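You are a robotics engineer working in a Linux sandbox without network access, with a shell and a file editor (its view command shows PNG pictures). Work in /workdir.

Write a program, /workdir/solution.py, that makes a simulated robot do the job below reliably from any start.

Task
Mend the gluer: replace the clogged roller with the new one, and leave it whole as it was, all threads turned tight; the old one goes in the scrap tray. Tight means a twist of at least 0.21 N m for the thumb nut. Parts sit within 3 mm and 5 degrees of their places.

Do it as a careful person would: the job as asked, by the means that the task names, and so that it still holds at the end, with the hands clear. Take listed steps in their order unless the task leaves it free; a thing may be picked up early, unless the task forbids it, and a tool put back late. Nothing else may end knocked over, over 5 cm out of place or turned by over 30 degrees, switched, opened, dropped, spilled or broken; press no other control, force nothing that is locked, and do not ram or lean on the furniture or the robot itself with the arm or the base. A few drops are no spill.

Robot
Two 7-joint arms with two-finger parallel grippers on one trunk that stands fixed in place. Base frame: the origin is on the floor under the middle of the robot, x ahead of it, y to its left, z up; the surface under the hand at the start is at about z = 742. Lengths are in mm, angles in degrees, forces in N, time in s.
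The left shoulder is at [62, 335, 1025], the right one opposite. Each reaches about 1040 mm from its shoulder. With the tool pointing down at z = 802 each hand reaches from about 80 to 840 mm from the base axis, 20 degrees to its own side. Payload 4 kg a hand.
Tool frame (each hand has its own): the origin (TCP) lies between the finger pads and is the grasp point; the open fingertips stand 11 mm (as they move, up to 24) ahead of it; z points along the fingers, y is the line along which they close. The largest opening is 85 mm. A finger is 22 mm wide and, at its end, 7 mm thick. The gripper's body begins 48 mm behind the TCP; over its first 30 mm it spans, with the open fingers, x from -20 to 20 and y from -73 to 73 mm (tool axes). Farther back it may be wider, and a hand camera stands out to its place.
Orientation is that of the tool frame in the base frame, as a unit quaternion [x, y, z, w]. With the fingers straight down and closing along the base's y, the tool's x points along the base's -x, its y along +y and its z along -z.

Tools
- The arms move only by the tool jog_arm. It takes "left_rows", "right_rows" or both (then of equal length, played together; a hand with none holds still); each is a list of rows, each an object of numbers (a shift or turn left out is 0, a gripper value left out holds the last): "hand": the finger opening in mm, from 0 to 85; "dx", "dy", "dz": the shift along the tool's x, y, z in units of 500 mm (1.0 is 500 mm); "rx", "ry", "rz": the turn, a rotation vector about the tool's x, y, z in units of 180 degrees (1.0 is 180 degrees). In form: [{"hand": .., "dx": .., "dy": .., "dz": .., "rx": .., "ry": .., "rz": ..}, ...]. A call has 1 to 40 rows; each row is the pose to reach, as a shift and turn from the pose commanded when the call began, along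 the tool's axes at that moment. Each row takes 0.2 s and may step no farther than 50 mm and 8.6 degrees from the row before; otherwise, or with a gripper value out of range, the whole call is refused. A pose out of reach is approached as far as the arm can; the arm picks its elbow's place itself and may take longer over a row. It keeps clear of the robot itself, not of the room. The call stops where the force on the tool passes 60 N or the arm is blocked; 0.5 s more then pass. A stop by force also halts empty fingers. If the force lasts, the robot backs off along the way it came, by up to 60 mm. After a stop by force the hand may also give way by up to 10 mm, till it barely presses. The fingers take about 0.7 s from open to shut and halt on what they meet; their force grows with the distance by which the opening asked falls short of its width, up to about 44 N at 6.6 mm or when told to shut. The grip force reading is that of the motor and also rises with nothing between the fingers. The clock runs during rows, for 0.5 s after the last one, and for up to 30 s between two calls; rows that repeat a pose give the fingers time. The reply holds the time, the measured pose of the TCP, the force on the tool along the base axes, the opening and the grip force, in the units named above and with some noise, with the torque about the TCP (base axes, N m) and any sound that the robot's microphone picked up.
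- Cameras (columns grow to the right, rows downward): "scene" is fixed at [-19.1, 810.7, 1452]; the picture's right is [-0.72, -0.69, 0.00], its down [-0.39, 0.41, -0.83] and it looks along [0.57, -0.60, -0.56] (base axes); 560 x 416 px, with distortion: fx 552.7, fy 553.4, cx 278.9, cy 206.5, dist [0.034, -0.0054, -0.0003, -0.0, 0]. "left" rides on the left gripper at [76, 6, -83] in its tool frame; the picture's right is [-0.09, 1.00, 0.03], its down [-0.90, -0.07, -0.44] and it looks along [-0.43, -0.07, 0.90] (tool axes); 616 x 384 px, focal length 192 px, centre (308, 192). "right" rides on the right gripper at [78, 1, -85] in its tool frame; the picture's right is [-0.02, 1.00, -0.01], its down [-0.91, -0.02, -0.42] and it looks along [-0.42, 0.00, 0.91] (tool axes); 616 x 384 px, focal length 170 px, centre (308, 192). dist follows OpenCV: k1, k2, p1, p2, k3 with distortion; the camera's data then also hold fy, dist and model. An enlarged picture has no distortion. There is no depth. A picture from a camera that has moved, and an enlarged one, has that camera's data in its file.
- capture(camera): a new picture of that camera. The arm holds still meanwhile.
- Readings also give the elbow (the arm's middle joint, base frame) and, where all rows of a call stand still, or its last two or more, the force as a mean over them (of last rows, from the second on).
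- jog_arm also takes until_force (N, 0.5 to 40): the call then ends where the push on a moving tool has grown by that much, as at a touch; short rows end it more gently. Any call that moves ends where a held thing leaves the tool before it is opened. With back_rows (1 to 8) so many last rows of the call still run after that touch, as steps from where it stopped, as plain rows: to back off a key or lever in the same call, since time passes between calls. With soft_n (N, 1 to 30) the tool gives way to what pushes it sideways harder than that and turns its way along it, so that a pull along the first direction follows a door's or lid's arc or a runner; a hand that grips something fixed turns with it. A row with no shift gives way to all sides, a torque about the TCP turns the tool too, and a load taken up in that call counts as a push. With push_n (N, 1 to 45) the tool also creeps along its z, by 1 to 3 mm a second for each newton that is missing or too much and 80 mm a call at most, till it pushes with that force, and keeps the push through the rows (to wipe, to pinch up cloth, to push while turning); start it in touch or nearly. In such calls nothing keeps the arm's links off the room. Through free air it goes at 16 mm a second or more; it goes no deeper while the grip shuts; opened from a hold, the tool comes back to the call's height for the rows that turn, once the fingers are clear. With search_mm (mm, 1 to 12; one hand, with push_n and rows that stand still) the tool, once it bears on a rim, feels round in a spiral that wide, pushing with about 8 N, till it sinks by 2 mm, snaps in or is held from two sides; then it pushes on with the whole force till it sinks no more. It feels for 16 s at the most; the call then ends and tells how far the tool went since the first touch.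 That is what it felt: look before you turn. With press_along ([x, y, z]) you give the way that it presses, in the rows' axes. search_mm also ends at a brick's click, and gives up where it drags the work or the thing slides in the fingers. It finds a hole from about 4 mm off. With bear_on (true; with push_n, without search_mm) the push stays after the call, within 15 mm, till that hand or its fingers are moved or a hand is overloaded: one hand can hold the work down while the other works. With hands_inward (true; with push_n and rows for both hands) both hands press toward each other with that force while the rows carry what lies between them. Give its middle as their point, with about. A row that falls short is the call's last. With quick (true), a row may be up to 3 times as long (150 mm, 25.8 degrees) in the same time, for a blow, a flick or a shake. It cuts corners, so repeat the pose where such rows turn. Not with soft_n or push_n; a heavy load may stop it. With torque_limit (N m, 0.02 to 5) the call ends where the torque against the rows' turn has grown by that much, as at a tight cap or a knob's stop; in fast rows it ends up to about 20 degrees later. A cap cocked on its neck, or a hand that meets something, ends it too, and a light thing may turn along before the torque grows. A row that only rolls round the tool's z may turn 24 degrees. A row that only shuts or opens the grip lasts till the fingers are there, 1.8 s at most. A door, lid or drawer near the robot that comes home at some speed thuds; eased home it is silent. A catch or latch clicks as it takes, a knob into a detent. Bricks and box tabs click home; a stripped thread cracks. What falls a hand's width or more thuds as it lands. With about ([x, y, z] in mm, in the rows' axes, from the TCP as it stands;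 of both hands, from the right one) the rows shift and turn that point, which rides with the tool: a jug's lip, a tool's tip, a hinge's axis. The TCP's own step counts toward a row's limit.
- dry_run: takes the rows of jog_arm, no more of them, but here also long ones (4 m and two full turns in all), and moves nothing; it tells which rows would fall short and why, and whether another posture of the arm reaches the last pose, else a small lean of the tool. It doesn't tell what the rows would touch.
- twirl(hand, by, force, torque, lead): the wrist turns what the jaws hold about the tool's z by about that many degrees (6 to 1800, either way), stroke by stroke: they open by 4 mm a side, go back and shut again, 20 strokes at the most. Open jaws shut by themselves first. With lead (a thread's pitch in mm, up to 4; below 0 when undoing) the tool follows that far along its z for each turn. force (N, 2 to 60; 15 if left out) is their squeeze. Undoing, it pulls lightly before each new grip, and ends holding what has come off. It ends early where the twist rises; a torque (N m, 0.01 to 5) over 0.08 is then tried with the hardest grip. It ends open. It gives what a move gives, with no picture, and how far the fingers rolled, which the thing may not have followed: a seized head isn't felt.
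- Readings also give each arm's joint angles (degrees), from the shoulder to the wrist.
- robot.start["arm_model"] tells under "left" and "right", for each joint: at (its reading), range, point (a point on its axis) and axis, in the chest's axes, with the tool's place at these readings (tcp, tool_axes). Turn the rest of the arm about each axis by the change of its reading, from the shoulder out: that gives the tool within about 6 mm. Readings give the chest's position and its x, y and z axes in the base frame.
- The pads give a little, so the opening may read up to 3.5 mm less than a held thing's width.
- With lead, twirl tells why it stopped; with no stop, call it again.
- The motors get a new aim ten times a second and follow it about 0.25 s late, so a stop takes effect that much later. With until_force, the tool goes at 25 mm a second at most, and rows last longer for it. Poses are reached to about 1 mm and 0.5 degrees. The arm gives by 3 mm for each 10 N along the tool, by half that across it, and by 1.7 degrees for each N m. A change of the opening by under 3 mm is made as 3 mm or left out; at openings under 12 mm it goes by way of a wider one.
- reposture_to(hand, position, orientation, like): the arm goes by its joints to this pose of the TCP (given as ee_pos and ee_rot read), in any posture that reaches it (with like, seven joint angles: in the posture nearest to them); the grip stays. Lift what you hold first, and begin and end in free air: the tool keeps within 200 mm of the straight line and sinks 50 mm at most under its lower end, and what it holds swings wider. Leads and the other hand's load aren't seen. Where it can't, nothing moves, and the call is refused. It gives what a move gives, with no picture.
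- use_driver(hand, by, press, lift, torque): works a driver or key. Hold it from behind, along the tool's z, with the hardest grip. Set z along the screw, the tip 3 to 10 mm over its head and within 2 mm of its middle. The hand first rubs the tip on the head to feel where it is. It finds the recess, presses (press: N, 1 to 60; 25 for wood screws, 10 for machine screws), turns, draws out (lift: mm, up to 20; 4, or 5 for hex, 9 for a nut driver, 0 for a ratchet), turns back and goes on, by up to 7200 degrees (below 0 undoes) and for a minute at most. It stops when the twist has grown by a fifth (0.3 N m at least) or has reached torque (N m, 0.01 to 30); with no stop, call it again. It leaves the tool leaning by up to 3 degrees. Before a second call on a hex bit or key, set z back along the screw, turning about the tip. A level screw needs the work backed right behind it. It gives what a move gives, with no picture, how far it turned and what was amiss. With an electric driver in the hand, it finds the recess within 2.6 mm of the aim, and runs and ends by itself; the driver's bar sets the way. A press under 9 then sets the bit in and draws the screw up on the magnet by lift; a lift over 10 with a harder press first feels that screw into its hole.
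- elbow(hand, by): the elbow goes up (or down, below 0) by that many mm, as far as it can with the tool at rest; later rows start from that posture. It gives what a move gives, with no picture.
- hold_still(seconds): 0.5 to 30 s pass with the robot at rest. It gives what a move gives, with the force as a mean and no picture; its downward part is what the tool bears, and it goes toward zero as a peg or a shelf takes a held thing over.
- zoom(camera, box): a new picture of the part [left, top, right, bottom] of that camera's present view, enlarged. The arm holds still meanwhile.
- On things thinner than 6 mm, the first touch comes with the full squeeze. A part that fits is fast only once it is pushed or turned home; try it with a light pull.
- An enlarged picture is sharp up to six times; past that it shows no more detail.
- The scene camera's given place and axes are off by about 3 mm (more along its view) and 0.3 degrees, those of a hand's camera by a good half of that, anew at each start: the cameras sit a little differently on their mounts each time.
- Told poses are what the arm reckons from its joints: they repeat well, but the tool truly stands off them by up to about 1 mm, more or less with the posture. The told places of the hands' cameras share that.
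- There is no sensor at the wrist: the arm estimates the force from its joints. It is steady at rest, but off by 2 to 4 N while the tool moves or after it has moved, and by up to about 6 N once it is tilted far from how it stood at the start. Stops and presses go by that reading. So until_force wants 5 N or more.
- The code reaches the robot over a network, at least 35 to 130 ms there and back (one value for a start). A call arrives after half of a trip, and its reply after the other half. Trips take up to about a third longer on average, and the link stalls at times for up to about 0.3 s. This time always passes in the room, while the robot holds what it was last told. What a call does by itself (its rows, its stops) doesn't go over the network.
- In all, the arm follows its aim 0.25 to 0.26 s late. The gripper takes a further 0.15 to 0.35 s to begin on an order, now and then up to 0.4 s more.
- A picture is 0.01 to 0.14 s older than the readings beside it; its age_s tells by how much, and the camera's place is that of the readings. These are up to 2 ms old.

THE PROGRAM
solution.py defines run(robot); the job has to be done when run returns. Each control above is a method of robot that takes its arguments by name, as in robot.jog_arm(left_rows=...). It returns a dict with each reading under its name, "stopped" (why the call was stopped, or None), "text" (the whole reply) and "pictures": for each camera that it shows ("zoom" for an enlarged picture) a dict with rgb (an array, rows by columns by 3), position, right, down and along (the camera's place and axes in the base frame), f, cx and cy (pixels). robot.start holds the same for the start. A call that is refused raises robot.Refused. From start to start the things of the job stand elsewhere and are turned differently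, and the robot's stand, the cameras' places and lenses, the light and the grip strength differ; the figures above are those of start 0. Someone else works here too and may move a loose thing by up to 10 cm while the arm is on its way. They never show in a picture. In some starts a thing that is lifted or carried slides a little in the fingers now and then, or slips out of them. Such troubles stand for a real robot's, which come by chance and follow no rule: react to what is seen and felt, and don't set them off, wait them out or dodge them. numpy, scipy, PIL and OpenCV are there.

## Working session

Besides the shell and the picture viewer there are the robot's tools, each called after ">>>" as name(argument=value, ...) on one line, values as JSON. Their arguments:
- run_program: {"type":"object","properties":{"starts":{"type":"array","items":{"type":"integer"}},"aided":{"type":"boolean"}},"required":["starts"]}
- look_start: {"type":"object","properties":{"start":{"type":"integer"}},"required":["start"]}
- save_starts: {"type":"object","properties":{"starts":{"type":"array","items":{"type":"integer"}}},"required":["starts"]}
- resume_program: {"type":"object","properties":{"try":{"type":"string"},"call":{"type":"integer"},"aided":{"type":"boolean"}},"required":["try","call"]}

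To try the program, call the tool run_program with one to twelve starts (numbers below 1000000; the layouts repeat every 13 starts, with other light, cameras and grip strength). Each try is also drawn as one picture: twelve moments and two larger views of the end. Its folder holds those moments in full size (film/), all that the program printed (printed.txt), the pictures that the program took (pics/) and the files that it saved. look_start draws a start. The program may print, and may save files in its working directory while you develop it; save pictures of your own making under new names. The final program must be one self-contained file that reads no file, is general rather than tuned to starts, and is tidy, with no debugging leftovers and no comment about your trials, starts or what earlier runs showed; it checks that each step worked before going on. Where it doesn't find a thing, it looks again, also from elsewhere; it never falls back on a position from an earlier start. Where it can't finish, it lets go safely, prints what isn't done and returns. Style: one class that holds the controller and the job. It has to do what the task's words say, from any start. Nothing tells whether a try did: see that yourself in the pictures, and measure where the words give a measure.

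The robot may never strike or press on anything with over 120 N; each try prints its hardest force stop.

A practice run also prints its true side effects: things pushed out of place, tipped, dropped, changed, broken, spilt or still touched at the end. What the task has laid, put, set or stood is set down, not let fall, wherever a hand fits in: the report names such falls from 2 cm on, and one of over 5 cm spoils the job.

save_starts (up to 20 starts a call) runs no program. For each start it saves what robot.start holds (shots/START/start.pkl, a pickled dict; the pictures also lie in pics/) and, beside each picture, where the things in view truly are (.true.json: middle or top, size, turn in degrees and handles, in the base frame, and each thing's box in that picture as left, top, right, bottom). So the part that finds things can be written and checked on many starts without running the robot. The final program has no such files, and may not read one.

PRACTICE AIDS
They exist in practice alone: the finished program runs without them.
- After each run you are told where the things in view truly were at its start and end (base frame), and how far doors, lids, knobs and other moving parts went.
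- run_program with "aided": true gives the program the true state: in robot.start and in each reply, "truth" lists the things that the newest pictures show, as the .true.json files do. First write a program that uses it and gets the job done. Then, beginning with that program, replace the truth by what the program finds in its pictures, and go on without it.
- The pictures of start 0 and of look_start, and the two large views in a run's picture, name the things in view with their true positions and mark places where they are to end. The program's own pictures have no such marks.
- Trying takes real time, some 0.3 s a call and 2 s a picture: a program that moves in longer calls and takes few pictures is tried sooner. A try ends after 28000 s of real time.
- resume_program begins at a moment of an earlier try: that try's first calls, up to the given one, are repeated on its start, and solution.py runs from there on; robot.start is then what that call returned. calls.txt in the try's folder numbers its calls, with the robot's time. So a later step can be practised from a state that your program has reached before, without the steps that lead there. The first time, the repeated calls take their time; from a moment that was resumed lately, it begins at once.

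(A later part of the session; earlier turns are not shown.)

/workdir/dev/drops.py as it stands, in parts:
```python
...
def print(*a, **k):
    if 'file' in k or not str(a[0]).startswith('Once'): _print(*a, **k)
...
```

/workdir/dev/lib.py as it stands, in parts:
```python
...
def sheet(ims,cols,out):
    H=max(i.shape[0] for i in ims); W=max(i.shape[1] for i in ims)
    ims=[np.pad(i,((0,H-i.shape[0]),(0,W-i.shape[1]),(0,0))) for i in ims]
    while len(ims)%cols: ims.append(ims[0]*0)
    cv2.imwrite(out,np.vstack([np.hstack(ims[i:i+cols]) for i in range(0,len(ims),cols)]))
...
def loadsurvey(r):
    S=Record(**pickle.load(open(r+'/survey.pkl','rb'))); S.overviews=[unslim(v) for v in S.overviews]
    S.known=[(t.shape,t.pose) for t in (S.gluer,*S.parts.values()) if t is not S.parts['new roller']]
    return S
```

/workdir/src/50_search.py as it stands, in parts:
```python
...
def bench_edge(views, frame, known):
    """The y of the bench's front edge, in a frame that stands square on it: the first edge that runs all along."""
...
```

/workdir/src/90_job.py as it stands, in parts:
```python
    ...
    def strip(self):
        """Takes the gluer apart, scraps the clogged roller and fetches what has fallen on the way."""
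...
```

```bash
cd /workdir && cat src/40_vision.py src/50_search.py
```

```text
# ------------------------------------------------------------------------------------------ fitting to the edges

def camera_of(picture):
    axes = Rotation.from_matrix(np.column_stack([picture[key] for key in ("right", "down", "along")]))
    return shift(*picture["position"]) @ turn(*axes.as_rotvec(degrees=True))


def make_view(picture, tool=None, opening=None):
    """A picture with its camera; that of a hand also knows the tool's pose and the gripper that stands in its way."""
    camera, rgb = camera_of(picture), np.ascontiguousarray(picture["rgb"])
    return Record(rgb=rgb, smooth=cv2.GaussianBlur(rgb.astype(np.float32), (0, 0), 1.0), eye=camera[:3, 3],
                  axes=camera[:3, :3], f=picture["f"], centre=np.array([picture["cx"], picture["cy"]]) - 0.5,
                  size=np.array(rgb.shape[1::-1]), tool=tool,
                  screens=[] if tool is None else [(Record(solids=hand_solids(opening)), tool)])


def moved(view, motion):
    return Record(**{**vars(view), "eye": apply(motion, view.eye), "axes": motion[:3, :3] @ view.axes})


def remounted(view, mount):
    """The view with its camera moved on the hand."""
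    return moved(view, view.tool @ mount @ inverse(view.tool))


def project(view, points):
    """Pixels and depths of points."""
    local = (np.asarray(points) - view.eye) @ view.axes
    depth = np.maximum(local[..., 2], 1.0)
    return view.centre + view.f * local[..., :2] / depth[..., None], depth


def in_sight(view, points, bodies=()):
    pixels, _ = project(view, points)
    seen = ((pixels > 3) & (pixels < view.size - 4)).all(1)
    seen[seen] = first_hit([*bodies, *view.screens], view.eye, points[seen]) == 1
    return seen


def outline(shape, pose, view, others=()):
    """Points and tangents of the silhouettes and creases that the view shows of a shape."""
    point, tangent, first, second, fillet = np.split(shape.edges, [3, 6, 9, 12], axis=1)
    sight = unit(apply(inverse(pose), view.eye) - point)
    front = (first * sight).sum(1) > 0, (second * sight).sum(1) > 0
    cosine = (first * second).sum(1, keepdims=True)
    silhouette = front[0] != front[1]
    keep = silhouette | (front[0] & (cosine[:, 0] < 0.8))
    keep[keep] = in_sight(view, apply(pose, point[keep]), [(shape, pose), *others])
    grazing = unit(np.cross(tangent, sight))
    grazing *= np.sign((grazing * (first + second)).sum(1, keepdims=True))
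    outward = np.where(silhouette[:, None], grazing, unit(first + second))
    rounded = point + fillet * (outward - (first + second) / (1 + cosine))
    return apply(pose, rounded[keep]), tangent[keep] @ pose[:3, :3].T


def across(view, points, tangents):
    """Pixels, depths and the edges' normals in the picture."""
    pixels, depth = project(view, points)
    along = unit(project(view, points + 0.1 * tangents)[0] - pixels)
    return pixels, depth, along[:, ::-1] * [-1, 1]


def sample(image, pixels):
    x, y = np.moveaxis(pixels.astype(np.float32), -1, 0)
    return cv2.remap(image, x, y, cv2.INTER_LINEAR, borderMode=cv2.BORDER_REPLICATE)


def contrast(change, colour):
    """A change of colour over the brightness at that place; a change of hue counts more than one of shade."""
    third = np.full(3, 1 / 3, np.float32)
    return np.sqrt(6 * (change ** 2 @ third) - 5 * (change @ third) ** 2) / (colour @ third + 40)


def edge_strength(contrasts):
    return contrasts ** 2 / (contrasts ** 2 + 0.06 ** 2)


def nearby_edges(view, pixels, normals, span):
    """The strongest edges along each normal within span pixels: their offsets, and strengths between 0 and 1."""
    steps = np.arange(-span - 2, span + 3)
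    line = pixels[:, None] + steps[None, :, None] * normals[:, None]
    side = (normals[:, ::-1] * [1, -1])[:, None]
    profile = np.mean([sample(view.smooth, line + k * side) for k in (-3, -1.5, 0, 1.5, 3)], axis=0)
    slope = contrast(profile[:, 2:] - profile[:, :-2], np.zeros(3))
    left, middle, right = slope[:, :-2], slope[:, 1:-1], slope[:, 2:]
    offsets = steps[2:-2] + 0.5 * (right - left) / np.maximum(2 * middle - left - right, 1e-6)
    peaks = ((middle > left) & (middle >= right)) * contrast(profile[:, 3:-1] - profile[:, 1:-3], profile[:, 2:-2])
    best = np.argsort(-peaks, axis=1)[:, :4]
    return np.clip(np.take_along_axis(offsets, best, 1), -99, 99), edge_strength(np.take_along_axis(peaks, best, 1))


def edge_evidence(shape, pose, view, others, reach):
    """For the outline's points: the direction across the edge, and how far that way the picture has edges."""
    points, tangents = outline(shape, pose, view, others)
    if len(points) < 8:
        return None
    pixels, depth, normals = across(view, points, tangents)
    grain = depth / view.f
    offsets, strength = nearby_edges(view, pixels, normals, int(np.clip(reach / np.median(grain), 4, 40)))
    slant = -((pixels - view.centre) * normals).sum(1) / view.f
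    return Record(points=points, direction=np.column_stack([normals, slant]) @ view.axes.T,
                  offsets=offsets * grain[:, None], strength=strength, grain=grain)


def robust_step(evidence, jacobian, drift, spread, reach):
    """The change of the parameters that lays the outline on the edges; drift is what they have changed so far."""
    offsets, strength, grain = (np.concatenate([getattr(part, key) for part in evidence])
                                for key in ("offsets", "strength", "grain"))
    stiffness = np.diag(1 / np.maximum(spread, 1e-7) ** 2)
    trust = min(1.0, 40 * len(evidence) / len(grain)) / (0.1 ** 2 + (0.5 * grain) ** 2)
    step = np.zeros(len(spread))
    for width in np.geomspace(reach / 2, reach / 6, 6):
        misses = offsets - (jacobian @ step)[:, None]
        votes = strength * np.exp(-0.5 * (misses / np.maximum(width, 0.8 * grain)[:, None]) ** 2)
        total = votes.sum(1)
        aim = (votes * offsets).sum(1) / np.maximum(total, 1e-12)
        weighted = jacobian.T * (trust * total / (total + 0.3))
        step = np.linalg.solve(weighted @ jacobian + stiffness, weighted @ aim - stiffness @ drift)
    misses = (offsets - (jacobian @ step)[:, None]) / np.maximum(0.5, 1.2 * grain)[:, None]
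    return step, float((strength * np.exp(-0.5 * misses ** 2)).max(1).mean())


def leverage(evidence, frame):
    """How the outline moves across its edges as it shifts along and turns about the frame's axes, and as it grows."""
    points, direction = apply(inverse(frame), evidence.points), evidence.direction @ frame[:3, :3]
    return np.column_stack([direction, np.radians(np.cross(points, direction)), (points * direction).sum(1)])


def motion_of(change):
    return shift(*change[:3]) @ turn(*change[3:6])


def narrowing(reach):
    return [*np.geomspace(reach, 1.5, 2 + int(1.5 * np.log2(reach))), 1.2]


def fit(shape, pose, views, spread, reach, others=(), frame=None):
    """Refines a pose that is good to about reach. Returns it with the share of the outline that lies on edges.

    spread tells how far the shape may shift along and turn about the axes of the frame.
    """
    frame = level_frame(pose) if frame is None else frame
    drift, support = np.zeros(6), 0.0
    for span in narrowing(reach):
        evidence = [part for part in (edge_evidence(shape, pose, view, others, span) for view in views) if part]
        if not evidence:
            return pose, 0.0
        jacobian = np.vstack([leverage(part, frame)[:, :6] for part in evidence])
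        step, support = robust_step(evidence, jacobian, drift, spread, span)
        pose = frame @ motion_of(step) @ inverse(frame) @ pose
        frame, drift = frame @ motion_of(step), drift + step
    return pose, support


def calibrate(shape, others, pose, scale, views, reach, mount=None, known=False):
    """Finds an upright shape's pose and scale from views all round it; others are the bodies that sit on it.

    If the views are a hand's and its camera's mount is given, that is refined too; if the pose and scale are known
    already, it is nearly all that changes. Returns all three and the support.
    """
    spread = np.r_[[1, 1, 0, 0, 0, 0.2, 0] if known else [20, 20, 20, 0, 0, 10, 0.1],
                   np.repeat([2.0, 0.25], 3) * (mount is not None), [2.0 if mount is None else 0.25] * 3 * len(views)]
    drift, support = np.zeros(len(spread)), 0.0
    for span in [reach, *narrowing(reach)]:
        sized = pose @ stretch(scale, scale, scale)
        evidence, blocks = [], []
        for index, view in enumerate(views):
            slack = slice(13 + 3 * index, 16 + 3 * index)
            view = moved(view if mount is None else remounted(view, mount), shift(*drift[slack]))
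            part = edge_evidence(shape, sized, view, [(other, sized @ seat) for other, seat in others], span)
            if part:
                block = np.zeros((len(part.points), len(spread)))
                block[:, :7], block[:, slack] = leverage(part, pose), -part.direction
                if mount is not None:
                    bracket = shift(*apply(inverse(view.tool), view.eye))
                    block[:, 7:13] = -leverage(part, view.tool @ bracket)[:, :6]
                evidence.append(part)
                blocks.append(block)
        if not evidence:
            return pose, scale, mount, 0.0
        step, support = robust_step(evidence, np.vstack(blocks), drift, spread, span)
        pose, scale, drift = pose @ motion_of(step), scale * (1 + step[6]), drift + step
        if mount is not None:
            mount = bracket @ motion_of(step[7:]) @ inverse(bracket) @ mount
    return pose, scale, mount, support


# ------------------------------------------------------------------------------------------------------ searching

# The mean and scatter of each colour's tint: log red over green, log blue over green, log brightness over the bench's.
TINTS = {GREEN: ((-0.12, -0.16, -0.55), (0.09, 0.10, 0.40)),
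         BLUE: ((-0.22, 0.17, -0.70), (0.14, 0.13, 0.40)),
         ORANGE: ((0.17, -1.00, -0.20), (0.14, 0.35, 0.40)),
         RED: ((0.85, -0.20, -0.45), (0.20, 0.30, 0.50)),
         BLACK: ((0.02, -0.02, -1.10), (0.08, 0.10, 0.35)),
         GREY: ((0.03, -0.02, -0.05), (0.07, 0.09, 0.40))}
HEADINGS = 8


def grid_around(centre, radius, pitch):
    """A square of points in the horizontal plane through the centre, indexed by x and y."""
    steps = np.arange(-radius, radius + pitch / 2, pitch)
    return np.stack(np.meshgrid(steps, steps, 0.0, indexing="ij"), axis=-1)[:, :, 0] + centre


def fill_hull(image, pixels, value):
    cv2.fillConvexPoly(image, cv2.convexHull(np.clip(pixels, -3e4, 3e4).round().astype(np.int32)), value)


def uncovered(view, bodies=()):
    """The mask of the pixels that show neither the gripper nor any of these bodies."""
    mask = np.ones(view.rgb.shape[:2], np.float32)
    for shape, pose in (*view.screens, *bodies):
        for solid in shape.solids:
            pixels, depth = project(view, apply(pose, solid.corners))
            if depth.max() > 1:
                fill_hull(mask, pixels, 0)
    return cv2.erode(mask, None, borderValue=0)


def read_colours(view, bench, known=()):
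    """Gives the view its cues: how surely each pixel has each colour. Most of the bench's points are bare wood."""
    logs = np.log(view.smooth + 10)
    tint = np.dstack([logs[..., 0] - logs[..., 1], logs[..., 2] - logs[..., 1], logs.mean(2)])
    view.open, view.unknown = uncovered(view), uncovered(view, known)
    pixels, _ = project(view, bench)
    wood = sample(tint, pixels)[sample(view.unknown, pixels) == 1]
    wood = wood if len(wood) > 50 else tint[view.open == 1]
    mean, scatter = np.median(wood, axis=0), np.diag([0.04, 0.06, 0.25]) ** 2
    for _ in range(5):
        near = ((wood - mean) @ np.linalg.inv(scatter) * (wood - mean)).sum(1)
        core = wood[near <= max(8, np.percentile(near, 20))]
        mean, scatter = core.mean(0), np.cov(core.T) + np.diag([0.015, 0.02, 0.2]) ** 2
    oddness = ((tint - mean) @ np.linalg.inv(scatter) * (tint - mean)).sum(2).astype(np.float32)
    view.wood = view.unknown * (cv2.medianBlur(oddness, 3) < 4.5 ** 2)
    tint[..., 0], tint[..., 2] = np.minimum(tint[..., 0], 1), tint[..., 2] - mean[2]
    odds = {colour: np.exp(-0.5 * (((tint - np.float32(usual)) / np.float32(spread)) ** 2).sum(2))
            for colour, (usual, spread) in TINTS.items()}
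    total = sum(odds.values()) + 6 * np.exp(-0.3 * oddness) + 0.03
    view.cues = {colour: odds[colour] / total for colour in odds}
    return view


def colour_match(shape, pose, view, others):
    """How much of what the view shows of a shape has the right colour."""
    points = apply(pose, shape.faces[:, :3])
    seen = in_sight(view, points, [(shape, pose), *others])
    pixels = project(view, points[seen])[0].astype(int)
    return np.mean([view.cues[colour][y, x] for (x, y), colour in zip(pixels, shape.faces[seen, 6])] or 0)


def search_cues(view, colours, radius, known):
    """How far each pixel stands out in lying within radius of a level edge of each heading, and in each colour.

    The edges of known bodies don't count.
    """
    image = cv2.GaussianBlur(view.rgb.astype(np.float32), (0, 0), max(0.7, radius / 3))
    right, down = (cv2.Sobel(image, -1, *order, scale=max(1, radius / 3) / 4) for order in ((1, 0), (0, 1)))
    unexplained = np.ones(image.shape[:2], np.uint8)
    for shape, pose in known:
        points, tangents = outline(shape, pose, view, known)
        strokes = project(view, np.stack([points - tangents, points + tangents], axis=1))[0]
        cv2.polylines(unexplained, list(strokes.round().astype(np.int32)), False, 0, int(1.5 * radius + 1))
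    rays = (np.dstack(np.indices(image.shape[:2])[::-1]) - view.centre) / view.f
    cues = []
    for direction in circle(1, 2 * HEADINGS)[:HEADINGS] @ view.axes[:2]:
        x, y = np.split(unit(direction[:2] - rays * direction[2]).astype(np.float32), 2, axis=2)
        excess = contrast(right * y - down * x, image) - 1.5 * contrast(right * x + down * y, image)
        near = ndimage.maximum_filter(edge_strength(excess.clip(0)) * unexplained, 2 * int(radius) + 1)
        cues.append(near - cv2.GaussianBlur(near, (0, 0), 5 * radius))
    for colour in colours:
        cues.append(view.cues[colour] * (1 - 0.8 * ndimage.uniform_filter(view.cues[colour], int(30 * radius))))
    return np.dstack(cues)


def mean_at(views, images, points):
    """What the images, one for each view, show on average at a grid of points."""
    total, weight = 0.0, 0.15 * len(views)
    for view, image in zip(views, images):
        pixels, _ = project(view, points)
        seen = sample(view.open, pixels)[..., None]
        total, weight = total + seen * np.atleast_3d(sample(image, pixels)), weight + seen
    return total / weight


def red_oblong(views, centre, radius):
    """The pose and size of the largest unknown red patch at the level of the tray's rim, round a point."""
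    grid = grid_around(centre + (0, 0, TRAY_RIM), radius, 2.0)
    red = mean_at(views, [view.cues[RED] * view.unknown for view in views], grid) > 0.5
    patches = cv2.findContours(red.astype(np.uint8), cv2.RETR_EXTERNAL, cv2.CHAIN_APPROX_SIMPLE)[0]
    if not patches:
        return shift(*centre), (0, 0)
    corners = grid[0, 0, :2] + 2.0 * cv2.boxPoints(cv2.minAreaRect(max(patches, key=cv2.contourArea)))[:, ::-1]
    short, long = sorted(corners[[0, 2]] - corners[1], key=length)
    return shift(*corners.mean(0), centre[2]) @ turn(z=heading(long)), (length(long) - 4, length(short) - 4)


def bench_edge(views, frame, known):
    """The y of the bench's front edge, in a frame that stands square on it: the first edge that runs all along."""
    strip, sharpness = grid_around((0, -400, 0), 300, 2.0), []
    for view in views:
        pixels, _ = project(view, apply(frame, strip))
        image = cv2.blur(sample(view.smooth, pixels), (1, 30))
        seen = cv2.erode(sample(uncovered(view, known), pixels), np.ones((30, 9))) == 1
        change = ndimage.correlate1d(image, [0.4, 0, 0, -1, 0, 0, 0, 1, 0, 0, -0.4], axis=1)
        sharpness.append(np.ma.array(ndimage.maximum_filter(contrast(change, image), (1, 3)), mask=~seen))
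    sharpness = np.ma.median(np.ma.median(np.ma.stack(sharpness), axis=0), axis=0).filled(0)
    return strip[0, np.flatnonzero(sharpness >= min(0.075, sharpness.max() / 2))[-1], 1]


def thinned(rows, count):
    return rows[np.linspace(0, len(rows) - 1, min(count, len(rows))).astype(int)]


def search(shape, tilts, views, centre, radius, pitch, count, known=()):
    """The likeliest poses of a shape that lies round a point, on the bench or on known bodies, in any of the tilts.

    They are those where the views show its edges and its colours, as it looks from above.
    """
    extent = np.linalg.norm(shape.corners, axis=1).max()
    colours, margin = sorted(set(shape.faces[:, 6].astype(int))), int(extent / pitch) + 2
    grid, zenith = grid_around(centre, radius + margin * pitch, pitch), np.array([0, 0, 3e4])
    relief = (1 - first_hit(known, centre + zenith, grid.reshape(-1, 3))) * zenith[2]
    relief = ndimage.minimum_filter(relief.reshape(grid.shape[:2]), 3).ravel()
    images = [search_cues(view, colours, pitch * view.f / length(view.eye - centre), known) for view in views]
    volume = np.stack([np.moveaxis(mean_at(views, images, grid + (0, 0, level)), 2, 0)
                       for level in np.arange(0, relief.max() + 2 * extent + pitch, pitch)], axis=1).copy()
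    strides = np.array([len(grid), 1, len(grid) ** 2])
    cells = np.arange(len(grid) ** 2).reshape(grid.shape[:2])[margin:-margin, margin:-margin]
    overhead = Record(eye=zenith, axes=DOWN[:3, :3], f=1.0, centre=np.full(2, 9), size=np.full(2, 18), screens=[])

    def share(points, channels, origins):
        offsets = channels * volume[0].size + np.round(points / pitch).astype(int) @ strides
        return sum(volume.take(origins + offset, mode="clip") for offset in offsets) / len(offsets)

    found = []
    for tilt in tilts:
        edges, tangents = (thinned(rows, 70) for rows in outline(shape, tilt, overhead))
        faces = apply(tilt, shape.faces[:, :3])
        on_top = (shape.faces[:, 3:6] @ tilt[2, :3] > 0.3) & in_sight(overhead, faces, [(shape, tilt)])
        patches = [thinned(faces[on_top & (shape.faces[:, 6] == colour)], 25) for colour in colours]
        feet = apply(tilt, shape.corners)
        feet = np.vstack([thinned(feet, 40), feet[feet[:, 2].argmin()]])
        best = np.zeros((3, *cells.shape))
        for yaw in np.linspace(0, 360, 4 * int(0.7 * extent / pitch + 1), endpoint=False):
            spin = turn(z=yaw)
            heights = np.max([relief.take(cells + np.round(foot[:2] / pitch).astype(int) @ strides[:2]) - foot[2]
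                              for foot in apply(spin, feet)], axis=0)
            origins = cells + np.round(heights / pitch).astype(int) * strides[2]
            bins = np.round((np.degrees(np.arctan2(tangents[:, 1], tangents[:, 0])) + yaw) / 180 * HEADINGS)
            scores = share(apply(spin, edges), bins.astype(int) % HEADINGS, origins).clip(0) ** 2
            for channel, patch in enumerate(patches, HEADINGS):
                scores *= 0.2 + (share(apply(spin, patch), channel, origins) if len(patch) else 0)
            best = np.where(scores > best[0], [scores, heights, np.full_like(scores, yaw)], best)
        peaks = best[0] == ndimage.maximum_filter(best[0], 13)
        for score, height, yaw, cell in sorted(zip(*best[:, peaks], cells[peaks]))[-count:]:
            found.append((score, shift(*grid.reshape(-1, 3)[cell]) @ shift(z=height) @ turn(z=yaw) @ tilt))
    poses = []
    for _, pose in sorted(found, key=lambda row: -row[0])[:20 * count]:
        if len(poses) < count and all(apart(shape, pose, other) > 2.5 * pitch for other in poses):
            poses.append(pose)
    return poses
```

```bash
cd /workdir && cat dev/debug.py dev/drops.py dev/ed.py dev/lib.py dev/at.py dev/t9.py dev/m.py; nproc; free -g
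```

```text
# ======================= dev hooks =======================
import time as _time, pickle as _pickle, sys as _sys, traceback as _tb
np.set_printoptions(precision=2, suppress=True, linewidth=220)
_M = GluerMender; _log = open('log.txt', 'w'); _me = [None]; _n = [0]; _calls = [0]
def _say(*a):
    print(f"[{_calls[0]} {_me[0].state['clock']:.0f}]", *a, file=_log, flush=True)
def _p(T): return f"{T[:3,3].round(1)}{Rotation.from_matrix(T[:3,:3]).as_euler('ZYX',degrees=True).round(1)}"
def _draw(v, bodies, name, others=()):
    im = v.rgb[:, :, ::-1].copy()
    for (sh, p), c in zip(bodies, [(255, 0, 255), (0, 255, 255)][-len(bodies):]):
        for u in project(v, outline(sh, p, v, others)[0])[0]:
            cv2.circle(im, tuple(int(x) for x in np.round(u * 16)), 10, c, -1, cv2.LINE_AA, 4)
    cv2.putText(im, name, (4, 376), 0, 0.5, (0, 255, 255), 1)
    return im
def _slim(v): return {k: x for k, x in vars(v).items() if k in ('rgb', 'axes', 'f', 'eye', 'centre', 'size', 'tool')}
def _keep(who, thing, view, pose, result, note=''):
    m = _me[0]; _n[0] += 1; name = getattr(thing, 'name', 'gluer')
    f = m.tool() if who == 'hold' else level_frame(pose)
    d = np.r_[f[:3, :3].T @ (result - pose)[:3, 3], f[:3, :3].T @ rotation_of(result @ inverse(pose))]
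    _say(f'  f{_n[0]} {who} {name} {note} d', d.round(1))
    cv2.imwrite(f'f{_n[0]:03d}.jpg', _draw(view, [(thing.shape, result)], f'{who} {name} {note}', m.bodies(thing)))
    _pickle.dump(dict(view=_slim(view), w=float(m.reading('grip_width')), name=name, pose=pose, result=result, scale=m.gluer.scale, who=who, poses=_poses()), open(f'f{_n[0]:03d}.pkl', 'wb'))
def _poses():
    m = _me[0]
    return {getattr(t, 'name', 'gluer' if t is m.gluer else 'tray'): t.pose for t in [m.gluer, m.tray, *m.parts.values()] if not t.lost}
_fit = fit; _fits = []
def fit(shape, pose, views, *a, **k):
    r = _fit(shape, pose, views, *a, **k); _fits.append((views, pose, r)); return r
_sight = _M.sight
def _s(self, part, *a):
    _fits.clear(); r = _sight(self, part, *a); v, p, q = _fits[0]; _keep('sight', part, v[0], p, q[0], '%.2f' % q[1]); return r
_M.sight = _s
_gi = _M.gluer_in
def _s(self, *a):
    _fits.clear(); r = _gi(self, *a); v, p, q = _fits[0]; _keep('seat', self.gluer, v[0], p, q[0], '%.2f' % q[1]); return r
_M.gluer_in = _s
_hold = _M.check_hold
def _s(self):
    _fits.clear(); v = _hold(self); _keep('hold', self.held, v, _fits[0][1], self.held.pose, '%.2f/%.2f slide %.1f' % (_fits[0][2][1], max(f[2][1] for f in _fits), self.held.slide)); return v
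_M.check_hold = _s
_sg = _M.sightings
def _s(self, part, point, radius, roll):
    _fits.clear(); t0 = _time.process_time(); r = _sg(self, part, point, radius, roll); views = _fits[0][0]; _n[0] += 1
    _say(f'  s{_n[0]} sightings {part.name} r{radius} {_time.process_time()-t0:.1f}s', *[f'{apply(inverse(self.gluer.pose), s.pose[:3,3]).round().astype(int)}{"F" if s.flat else ""} {s.support:.2f}/{s.merit:.2f}' for s in r[:4]])
    cv2.imwrite(f's{_n[0]:03d}.jpg', np.hstack([_draw(v, [(part.shape, s.pose) for s in r[:1]], f'{part.name} {r[0].support if r else 0:.2f}', self.bodies()) for v in views]))
    _pickle.dump(dict(views=[_slim(v) for v in views], name=part.name, point=point, radius=radius, scale=self.gluer.scale, poses=_poses(), truth=self.state.get('truth'), grid=self.map.grid), open(f's{_n[0]:03d}.pkl', 'wb'))
    return r
_M.sightings = _s
_cal = calibrate
def calibrate(shape, others, pose, scale, views, reach, mount=None, **k):
    r = _cal(shape, others, pose, scale, views, reach, mount, **k)
    _say('  calibrate', _p(r[0]), 'scale %.4f sup %.2f' % (r[1], r[3]), '' if mount is None else f'mount {apply(r[2], _me[0].arm.lens.eye) - _me[0].arm.lens.eye} {rotation_of(r[2])}')
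    if mount is not None:
        S = r[0] @ stretch(*[r[1]] * 3)
        cv2.imwrite(f'cal_{_me[0].arm.side}.jpg', np.hstack([_draw(remounted(v, r[2]), [(shape, S)], '', [(o, S @ s) for o, s in others]) for v in views]))
        _pickle.dump(([_slim(v) for v in views], pose, scale), open(f'cal_{_me[0].arm.side}.pkl', 'wb'))
    return r
def _wrap(name, before=None, after=None):
    f = getattr(_M, name)
    def g(self, *a, **k):
        if before: _say(name, before(self, *a, **k))
        try: r = f(self, *a, **k)
        except RuntimeError as e:
            if not hasattr(e, 'said'): e.said = 1; _say('!!', name, e)
            raise
        if after: _say(' ', name, '->', after(self, r, *a, **k))
        return r
    setattr(_M, name, g)
_call = _M.call; _raw = open('raw.txt', 'w')
def _c(self, control, **k):
    r = _call(self, control, **k); _calls[0] += 1
    fr = _sys._getframe(1); names = []
    while fr and len(names) < 6:
        if fr.f_code.co_name not in ('g', 'jog', 'follow'): names.append(fr.f_code.co_name)
        fr = fr.f_back
    rows = k.get(self.arm.side + '_rows')
    print(_calls[0], '%.1f' % self.state['clock'], self.arm.side[0], control, '<'.join(names[:3]), len(rows) if rows else '', _p(self.told_pose(self.arm.side) @ DOWN), 'F', self.reading('force'), 'M', self.reading('moment'), 'w', self.reading('grip_width'), self.reading('grasp_force'), 'j', self.reading('joint angles').round().astype(int), r or '', self.state.pop('sound', '') or '', file=_raw, flush=True)
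    return r
_M.call = _c
def _snap(self):
    d = {k: v for k, v in vars(self).items() if k not in ('robot', 'state')}
    _pickle.dump(d, open(f'snap{_calls[0]}.pkl', 'wb')) if False else None
_wrap('bring', before=lambda s, p, *a: '=== ' + p.name)
_wrap('find', before=lambda s, p, *a: p.name, after=lambda s, r, p, *a: f'{_p(p.pose)} flat {p.flat} seated {p.seated}')
_wrap('choose_grip', after=lambda s, r, p, g: f'{r[0].side} {_p(p.pose @ r[1].pose @ DOWN)} w {r[1].width:.0f} price {r[1].price} roll {s.roll(r[0], p.pose @ r[1].pose):.0f} strain {s.strain(r[0], p.pose @ r[1].pose):.0f} clash {s.clash(r[0], p.pose @ r[1].pose, p, r[1].width):.0f}')
_wrap('lower', after=lambda s, r, g, *a, **k: f'{r:.2f} miss {(s.held.pose - g)[:2, 3]} F {s.reading("force")} at {_p(inverse(s.gluer.pose) @ g)}')
_wrap('find_tray', after=lambda s, r: f'{_p(s.tray.pose)} {s.tray.shape.corners.max(0)*2}')
_wrap('feel_height', after=lambda s, r, *a: round(r, 2))
_wrap('comes_off', after=lambda s, r: r)
_wrap('tighten', after=lambda s, r, *a: r)
for _k in ('take', 'park', 'insert', 'scrap', 'survey'): _wrap(_k)
_ch = _M.chart
def _chart(self, view):
    _ch(self, view); cv2.imwrite('bare.png', self.map.bare.T[::-1].astype(np.uint8) * 255)
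_M.chart = _chart
def run(robot):
    t0 = _time.time(); m = _me[0] = _M(robot)
    try: m.mend()
    except Exception: print(_tb.format_exc()[-900:])
    print('calls', _calls[0], 'clock', m.state['clock'], 'real', round(_time.time() - t0), 'cpu', round(_time.process_time()))
def _dump(self, name):
    d = {k: v for k, v in vars(self).items() if k not in ('robot', 'state', 'overviews')}
    d['overviews'] = [_slim(v) for v in self.overviews]
    _pickle.dump(d, open(name, 'wb'))
    return ''
_wrap('survey', after=lambda s, r: _dump(s, 'survey.pkl'))
def _restore(robot, folder):
    """Rebuilds the controller at a resumed moment from the dumps of an earlier try."""
    m = _me[0] = object.__new__(_M)
    vars(m).update(_pickle.load(open(folder, 'rb')))
    m.robot, m.state = robot, dict(robot.start)
    for i, d in enumerate(m.overviews):
        v = Record(**d); v.smooth = cv2.GaussianBlur(v.rgb.astype(np.float32), (0, 0), 1.0); v.screens = [(Record(solids=hand_solids(85)), v.tool)]
        m.overviews[i] = read_colours(v, m.map.grid, m.bodies())
    fresh = make_parts(m.gluer.scale)
    for n, p in m.parts.items():
        vars(p).update({k: x for k, x in vars(fresh[n]).items() if k not in ('pose', 'lost', 'flat', 'seated', 'done')})
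    for a in m.arms: a.tool = m.told_pose(a.side)
    return m
_mv = _M.move; _rng = [None]; _drops = [0]
def _move(self, goal, **k):
    if _rng[0] is None: _rng[0] = np.random.default_rng(int(abs(self.robot.start['pictures']['left']['position'][0]) * 1000) + SEED)
    rng, part = _rng[0], self.held
    if part and not part.seated and length((goal - self.tool())[:2, 3]) > 100 and _drops[0] < 8 and rng.random() < (0.6 if 'nut' in part.name or 'spacer' in part.name else 0.3):
        _drops[0] += 1
        at = shift(*(goal - self.tool())[:3, 3] * rng.uniform(0, 1)) @ self.tool()
        _mv(self, at @ turn(y=rng.uniform(-10, 10)))
        self.held, part.lost = None, True
        self.set_opening(part.grip.width + 6); self.call('hold_still', seconds=1.0)
        _say('DROP', part.name, apply(inverse(self.gluer.pose), part.pose[:3, 3]).round())
        raise RuntimeError('drop')
    _mv(self, goal, **k)
_M.move = _move
def _truth(self, part):
    t = self.state.get('truth') or []; t = t['things'] if isinstance(t, dict) else t
    return [apply(inverse(self.gluer.pose), x['centre']).round().astype(int) for x in t if 'centre' in x and part.name.replace('left ', '').replace('right ', '') in x['name']]
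_wrap('find', after=lambda s, r, p: f'true {_truth(s, p)}')
_print = print
def print(*a, **k):
    if 'file' in k or not str(a[0]).startswith('Once'): _print(*a, **k)
SEED = 1
def sub(name, *pairs):
    import glob
    f, = glob.glob(f'/workdir/src/{name}*.py') if name[0].isdigit() else [name]
    s = open(f).read()
    for a, b in zip(pairs[::2], pairs[1::2]):
        if isinstance(a, tuple):
            i = s.index(a[0]); j = s.index(a[1], i + 1) if a[1] else len(s)
            s = s[:i] + b + s[j:]
        else:
            assert s.count(a) == 1, (f, s.count(a), a)
            s = s.replace(a, b)
    open(f, 'w').write(s)
import pickle,sys,json,os,glob
exec(compile(''.join(open(_f).read() for _f in sorted(glob.glob('/workdir/src/*.py'))),'/workdir/solution.py','exec'))
np.set_printoptions(precision=2,suppress=True,linewidth=200)
def draw(v,bodies,sc=1.0,name=''):
    im=cv2.resize(v.rgb[:,:,::-1],None,fx=sc,fy=sc,interpolation=cv2.INTER_CUBIC)
    for i,(sh,p) in enumerate(bodies):
        P,_=outline(sh,p,v,bodies[:i]+bodies[i+1:])
        for u in project(v,P)[0]:
            u=((u+0.5)*sc-0.5); cv2.circle(im,tuple(np.round(u*16).astype(int)),10,[(0,255,255),(255,0,255),(0,0,255),(255,255,0)][i%4],-1,cv2.LINE_AA,4)
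    cv2.putText(im,name,(4,14),0,0.5,(0,255,255),1)
    return im
def sheet(ims,cols,out):
    H=max(i.shape[0] for i in ims); W=max(i.shape[1] for i in ims)
    ims=[np.pad(i,((0,H-i.shape[0]),(0,W-i.shape[1]),(0,0))) for i in ims]
    while len(ims)%cols: ims.append(ims[0]*0)
    cv2.imwrite(out,np.vstack([np.hstack(ims[i:i+cols]) for i in range(0,len(ims),cols)]))
def start(i): return pickle.load(open(f'/workdir/shots/{i}/start.pkl','rb'))
def truth(i):
    out={}
    for j in range(i%13,40,13):
        for c in ('scene','left','right'):
            for t in json.load(open(f'/workdir/shots/{j}/pics/000_{c}.true.json'))['things']:
                if 'centre' in t: out.setdefault(t['name'],t)
    b=out['bridge bar']; s=(b['size'][0]/174+out['new roller']['size'][0]/166.4)/2
    return out,shift(b['centre'][0],b['centre'][1],b['centre'][2]-115.8*s)@turn(z=b['yaw']),s
def tool_of(s,h):
    T=np.eye(4); T[:3,:3]=Rotation.from_quat(s[h+'_ee_rot']).as_matrix(); T[:3,3]=s[h+'_ee_pos']; return T
def start_views(s,cams=('left','right','scene')):
    return [make_view(s['pictures'][h],*((tool_of(s,h),85) if h!='scene' else ())) for h in cams]
def unslim(d,w=85):
    v=Record(**d); v.smooth=cv2.GaussianBlur(v.rgb.astype(np.float32),(0,0),1.0)
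    v.screens=[] if v.tool is None else [(Record(solids=hand_solids(w)),v.tool)]
    return v
def loadfit(path):
    d=Record(**pickle.load(open(path,'rb'))); d.view=unslim(d.view,d.w); return d
def cam(v):
    C=np.eye(4); C[:3,:3]=v.axes; C[:3,3]=v.eye; return C
def six(T): return np.r_[T[:3,3],rotation_of(T)]
def loadpic(p):
    d=json.load(open(p.replace('.png','.json'))); d['rgb']=cv2.imread(p)[:,:,::-1]; return d
def loadsurvey(r):
    S=Record(**pickle.load(open(r+'/survey.pkl','rb'))); S.overviews=[unslim(v) for v in S.overviews]
    S.known=[(t.shape,t.pose) for t in (S.gluer,*S.parts.values()) if t is not S.parts['new roller']]
    return S
import sys,re,cv2,numpy as np
# at.py run start:call ... : the last close sighting before the call, and the first sight after it
ims=[]
for a in sys.argv[2:]:
    s,c=a.split(':'); r=f'/workdir/runs/{sys.argv[1]}_start{s}'; c=int(c); L=open(r+'/log.txt').read().split('\n')
    n=lambda l:int(l[1:].split()[0]) if l.startswith('[') else -1
    S=[l for l in L if ' sightings ' in l and n(l)<=c][-1]; F=[l for l in L if ' sight ' in l and n(l)>c][:1]
    G=[l for l in L if 'choose_grip ->' in l and n(l)>=c][:1]
    T=[l for l in L if 'true' in l and n(l)==c][:1]
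    print(a,re.sub(' +',' ',S.split('s [',1)[-1])[:50],*[re.sub(r' +|array',' ',x.split('->')[1]) for x in T+G],*[re.sub(' +',' ',x.split('sight')[1]) for x in F])
    im=cv2.imread(f"{r}/s{int(re.search(r' s(\d+) ',S).group(1)):03d}.jpg")[:,116:500]
    f=cv2.imread(f"{r}/f{int(re.search(r' f(\d+) ',F[0]).group(1)):03d}.jpg")[:,116:500] if F else im*0
    im=cv2.resize(np.hstack([im,f]),None,fx=0.6,fy=0.6,interpolation=cv2.INTER_AREA); cv2.putText(im,a,(4,14),0,0.5,(0,255,255)); ims.append(im)
while len(ims)%3: ims.append(ims[0]*0)
cv2.imwrite('/workdir/v/a.png',np.vstack([np.hstack(ims[i:i+3]) for i in range(0,len(ims),3)]))
exec(open('/workdir/dev/lib.py').read())
out=[]
for r in sorted(glob.glob('/workdir/runs/0*/survey.pkl')):
    r=r[:-11]
    try: S=loadsurvey(r)
    except Exception as e: continue
    out.append(f"{r[14:].replace('_start',':')}={bench_edge(S.overviews,S.gluer.pose,S.known):.0f}")
print(*out)
import sys, cv2, numpy as np
# montage: m.py out cols scale files...
out, cols, sc = sys.argv[1], int(sys.argv[2]), float(sys.argv[3])
ims = []
for f in sys.argv[4:]:
    im = cv2.imread(f)
    im = cv2.resize(im, None, fx=sc, fy=sc, interpolation=cv2.INTER_CUBIC if sc > 1 else cv2.INTER_AREA)
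    cv2.putText(im, '/'.join(f.split('/')[-3:]).replace('.png','').replace('runs/','').replace('pics/',''), (4, 14), 0, 0.45, (0, 255, 255), 1)
    ims.append(im)
H = max(i.shape[0] for i in ims); W = max(i.shape[1] for i in ims)
rows = -(-len(ims) // cols)
M = np.zeros((rows * H, cols * W, 3), np.uint8)
for k, im in enumerate(ims):
    M[(k // cols) * H:(k // cols) * H + im.shape[0], (k % cols) * W:(k % cols) * W + im.shape[1]] = im
cv2.imwrite(out, M)
2
               total        used        free      shared  buff/cache   available
Mem:               3           0           3           0           0           3
Swap:              0           0           0
```

```bash
cd /workdir && cp -r src src_bak_$(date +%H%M) && grep -h "choose_grip ->" runs/01[5-7]_*/log.txt | sed 's/.*clash //' | sort -n | uniq -c | tr '\n' ';'; echo; cat > /tmp/e.py <<'E'
exec(open('/workdir/dev/lib.py').read())
import inspect
S=loadsurvey('/workdir/runs/015_start10')
src=open('/workdir/src/50_search.py').read(); s=src[src.index('def bench_edge'):src.index('def thinned')].replace('    return strip','    print(np.c_[strip[0,:,1],sharpness*1000][190:260:2].astype(int).T)\n    return strip'); exec(s)
bench_edge(S.overviews,S.gluer.pose,S.known)
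sheet([v.rgb[:,:,::-1] for v in S.overviews[:4]],2,'/workdir/v/a.png')
E
python /tmp/e.py
```

```text
     96 0;     60 1;     14 2;     11 3;      7 4;      6 5;      2 6;      2 8;      1 9;     19 10;     10 11;      1 12;      1 13;      1 67;
[[-320 -316 -312 -308 -304 -300 -296 -292 -288 -284 -280 -276 -272 -268 -264 -260 -256 -252 -248 -244 -240 -236 -232 -228 -224 -220 -216 -212 -208 -204 -200 -196 -192 -188 -184]
 [ 145  130  143  142   97   85   42   16   15   11   12   12   16   16   11   12   12   10   10   13   12   33   45   63   69   55   37   27   24   30   33   29   23   21   15]]
```

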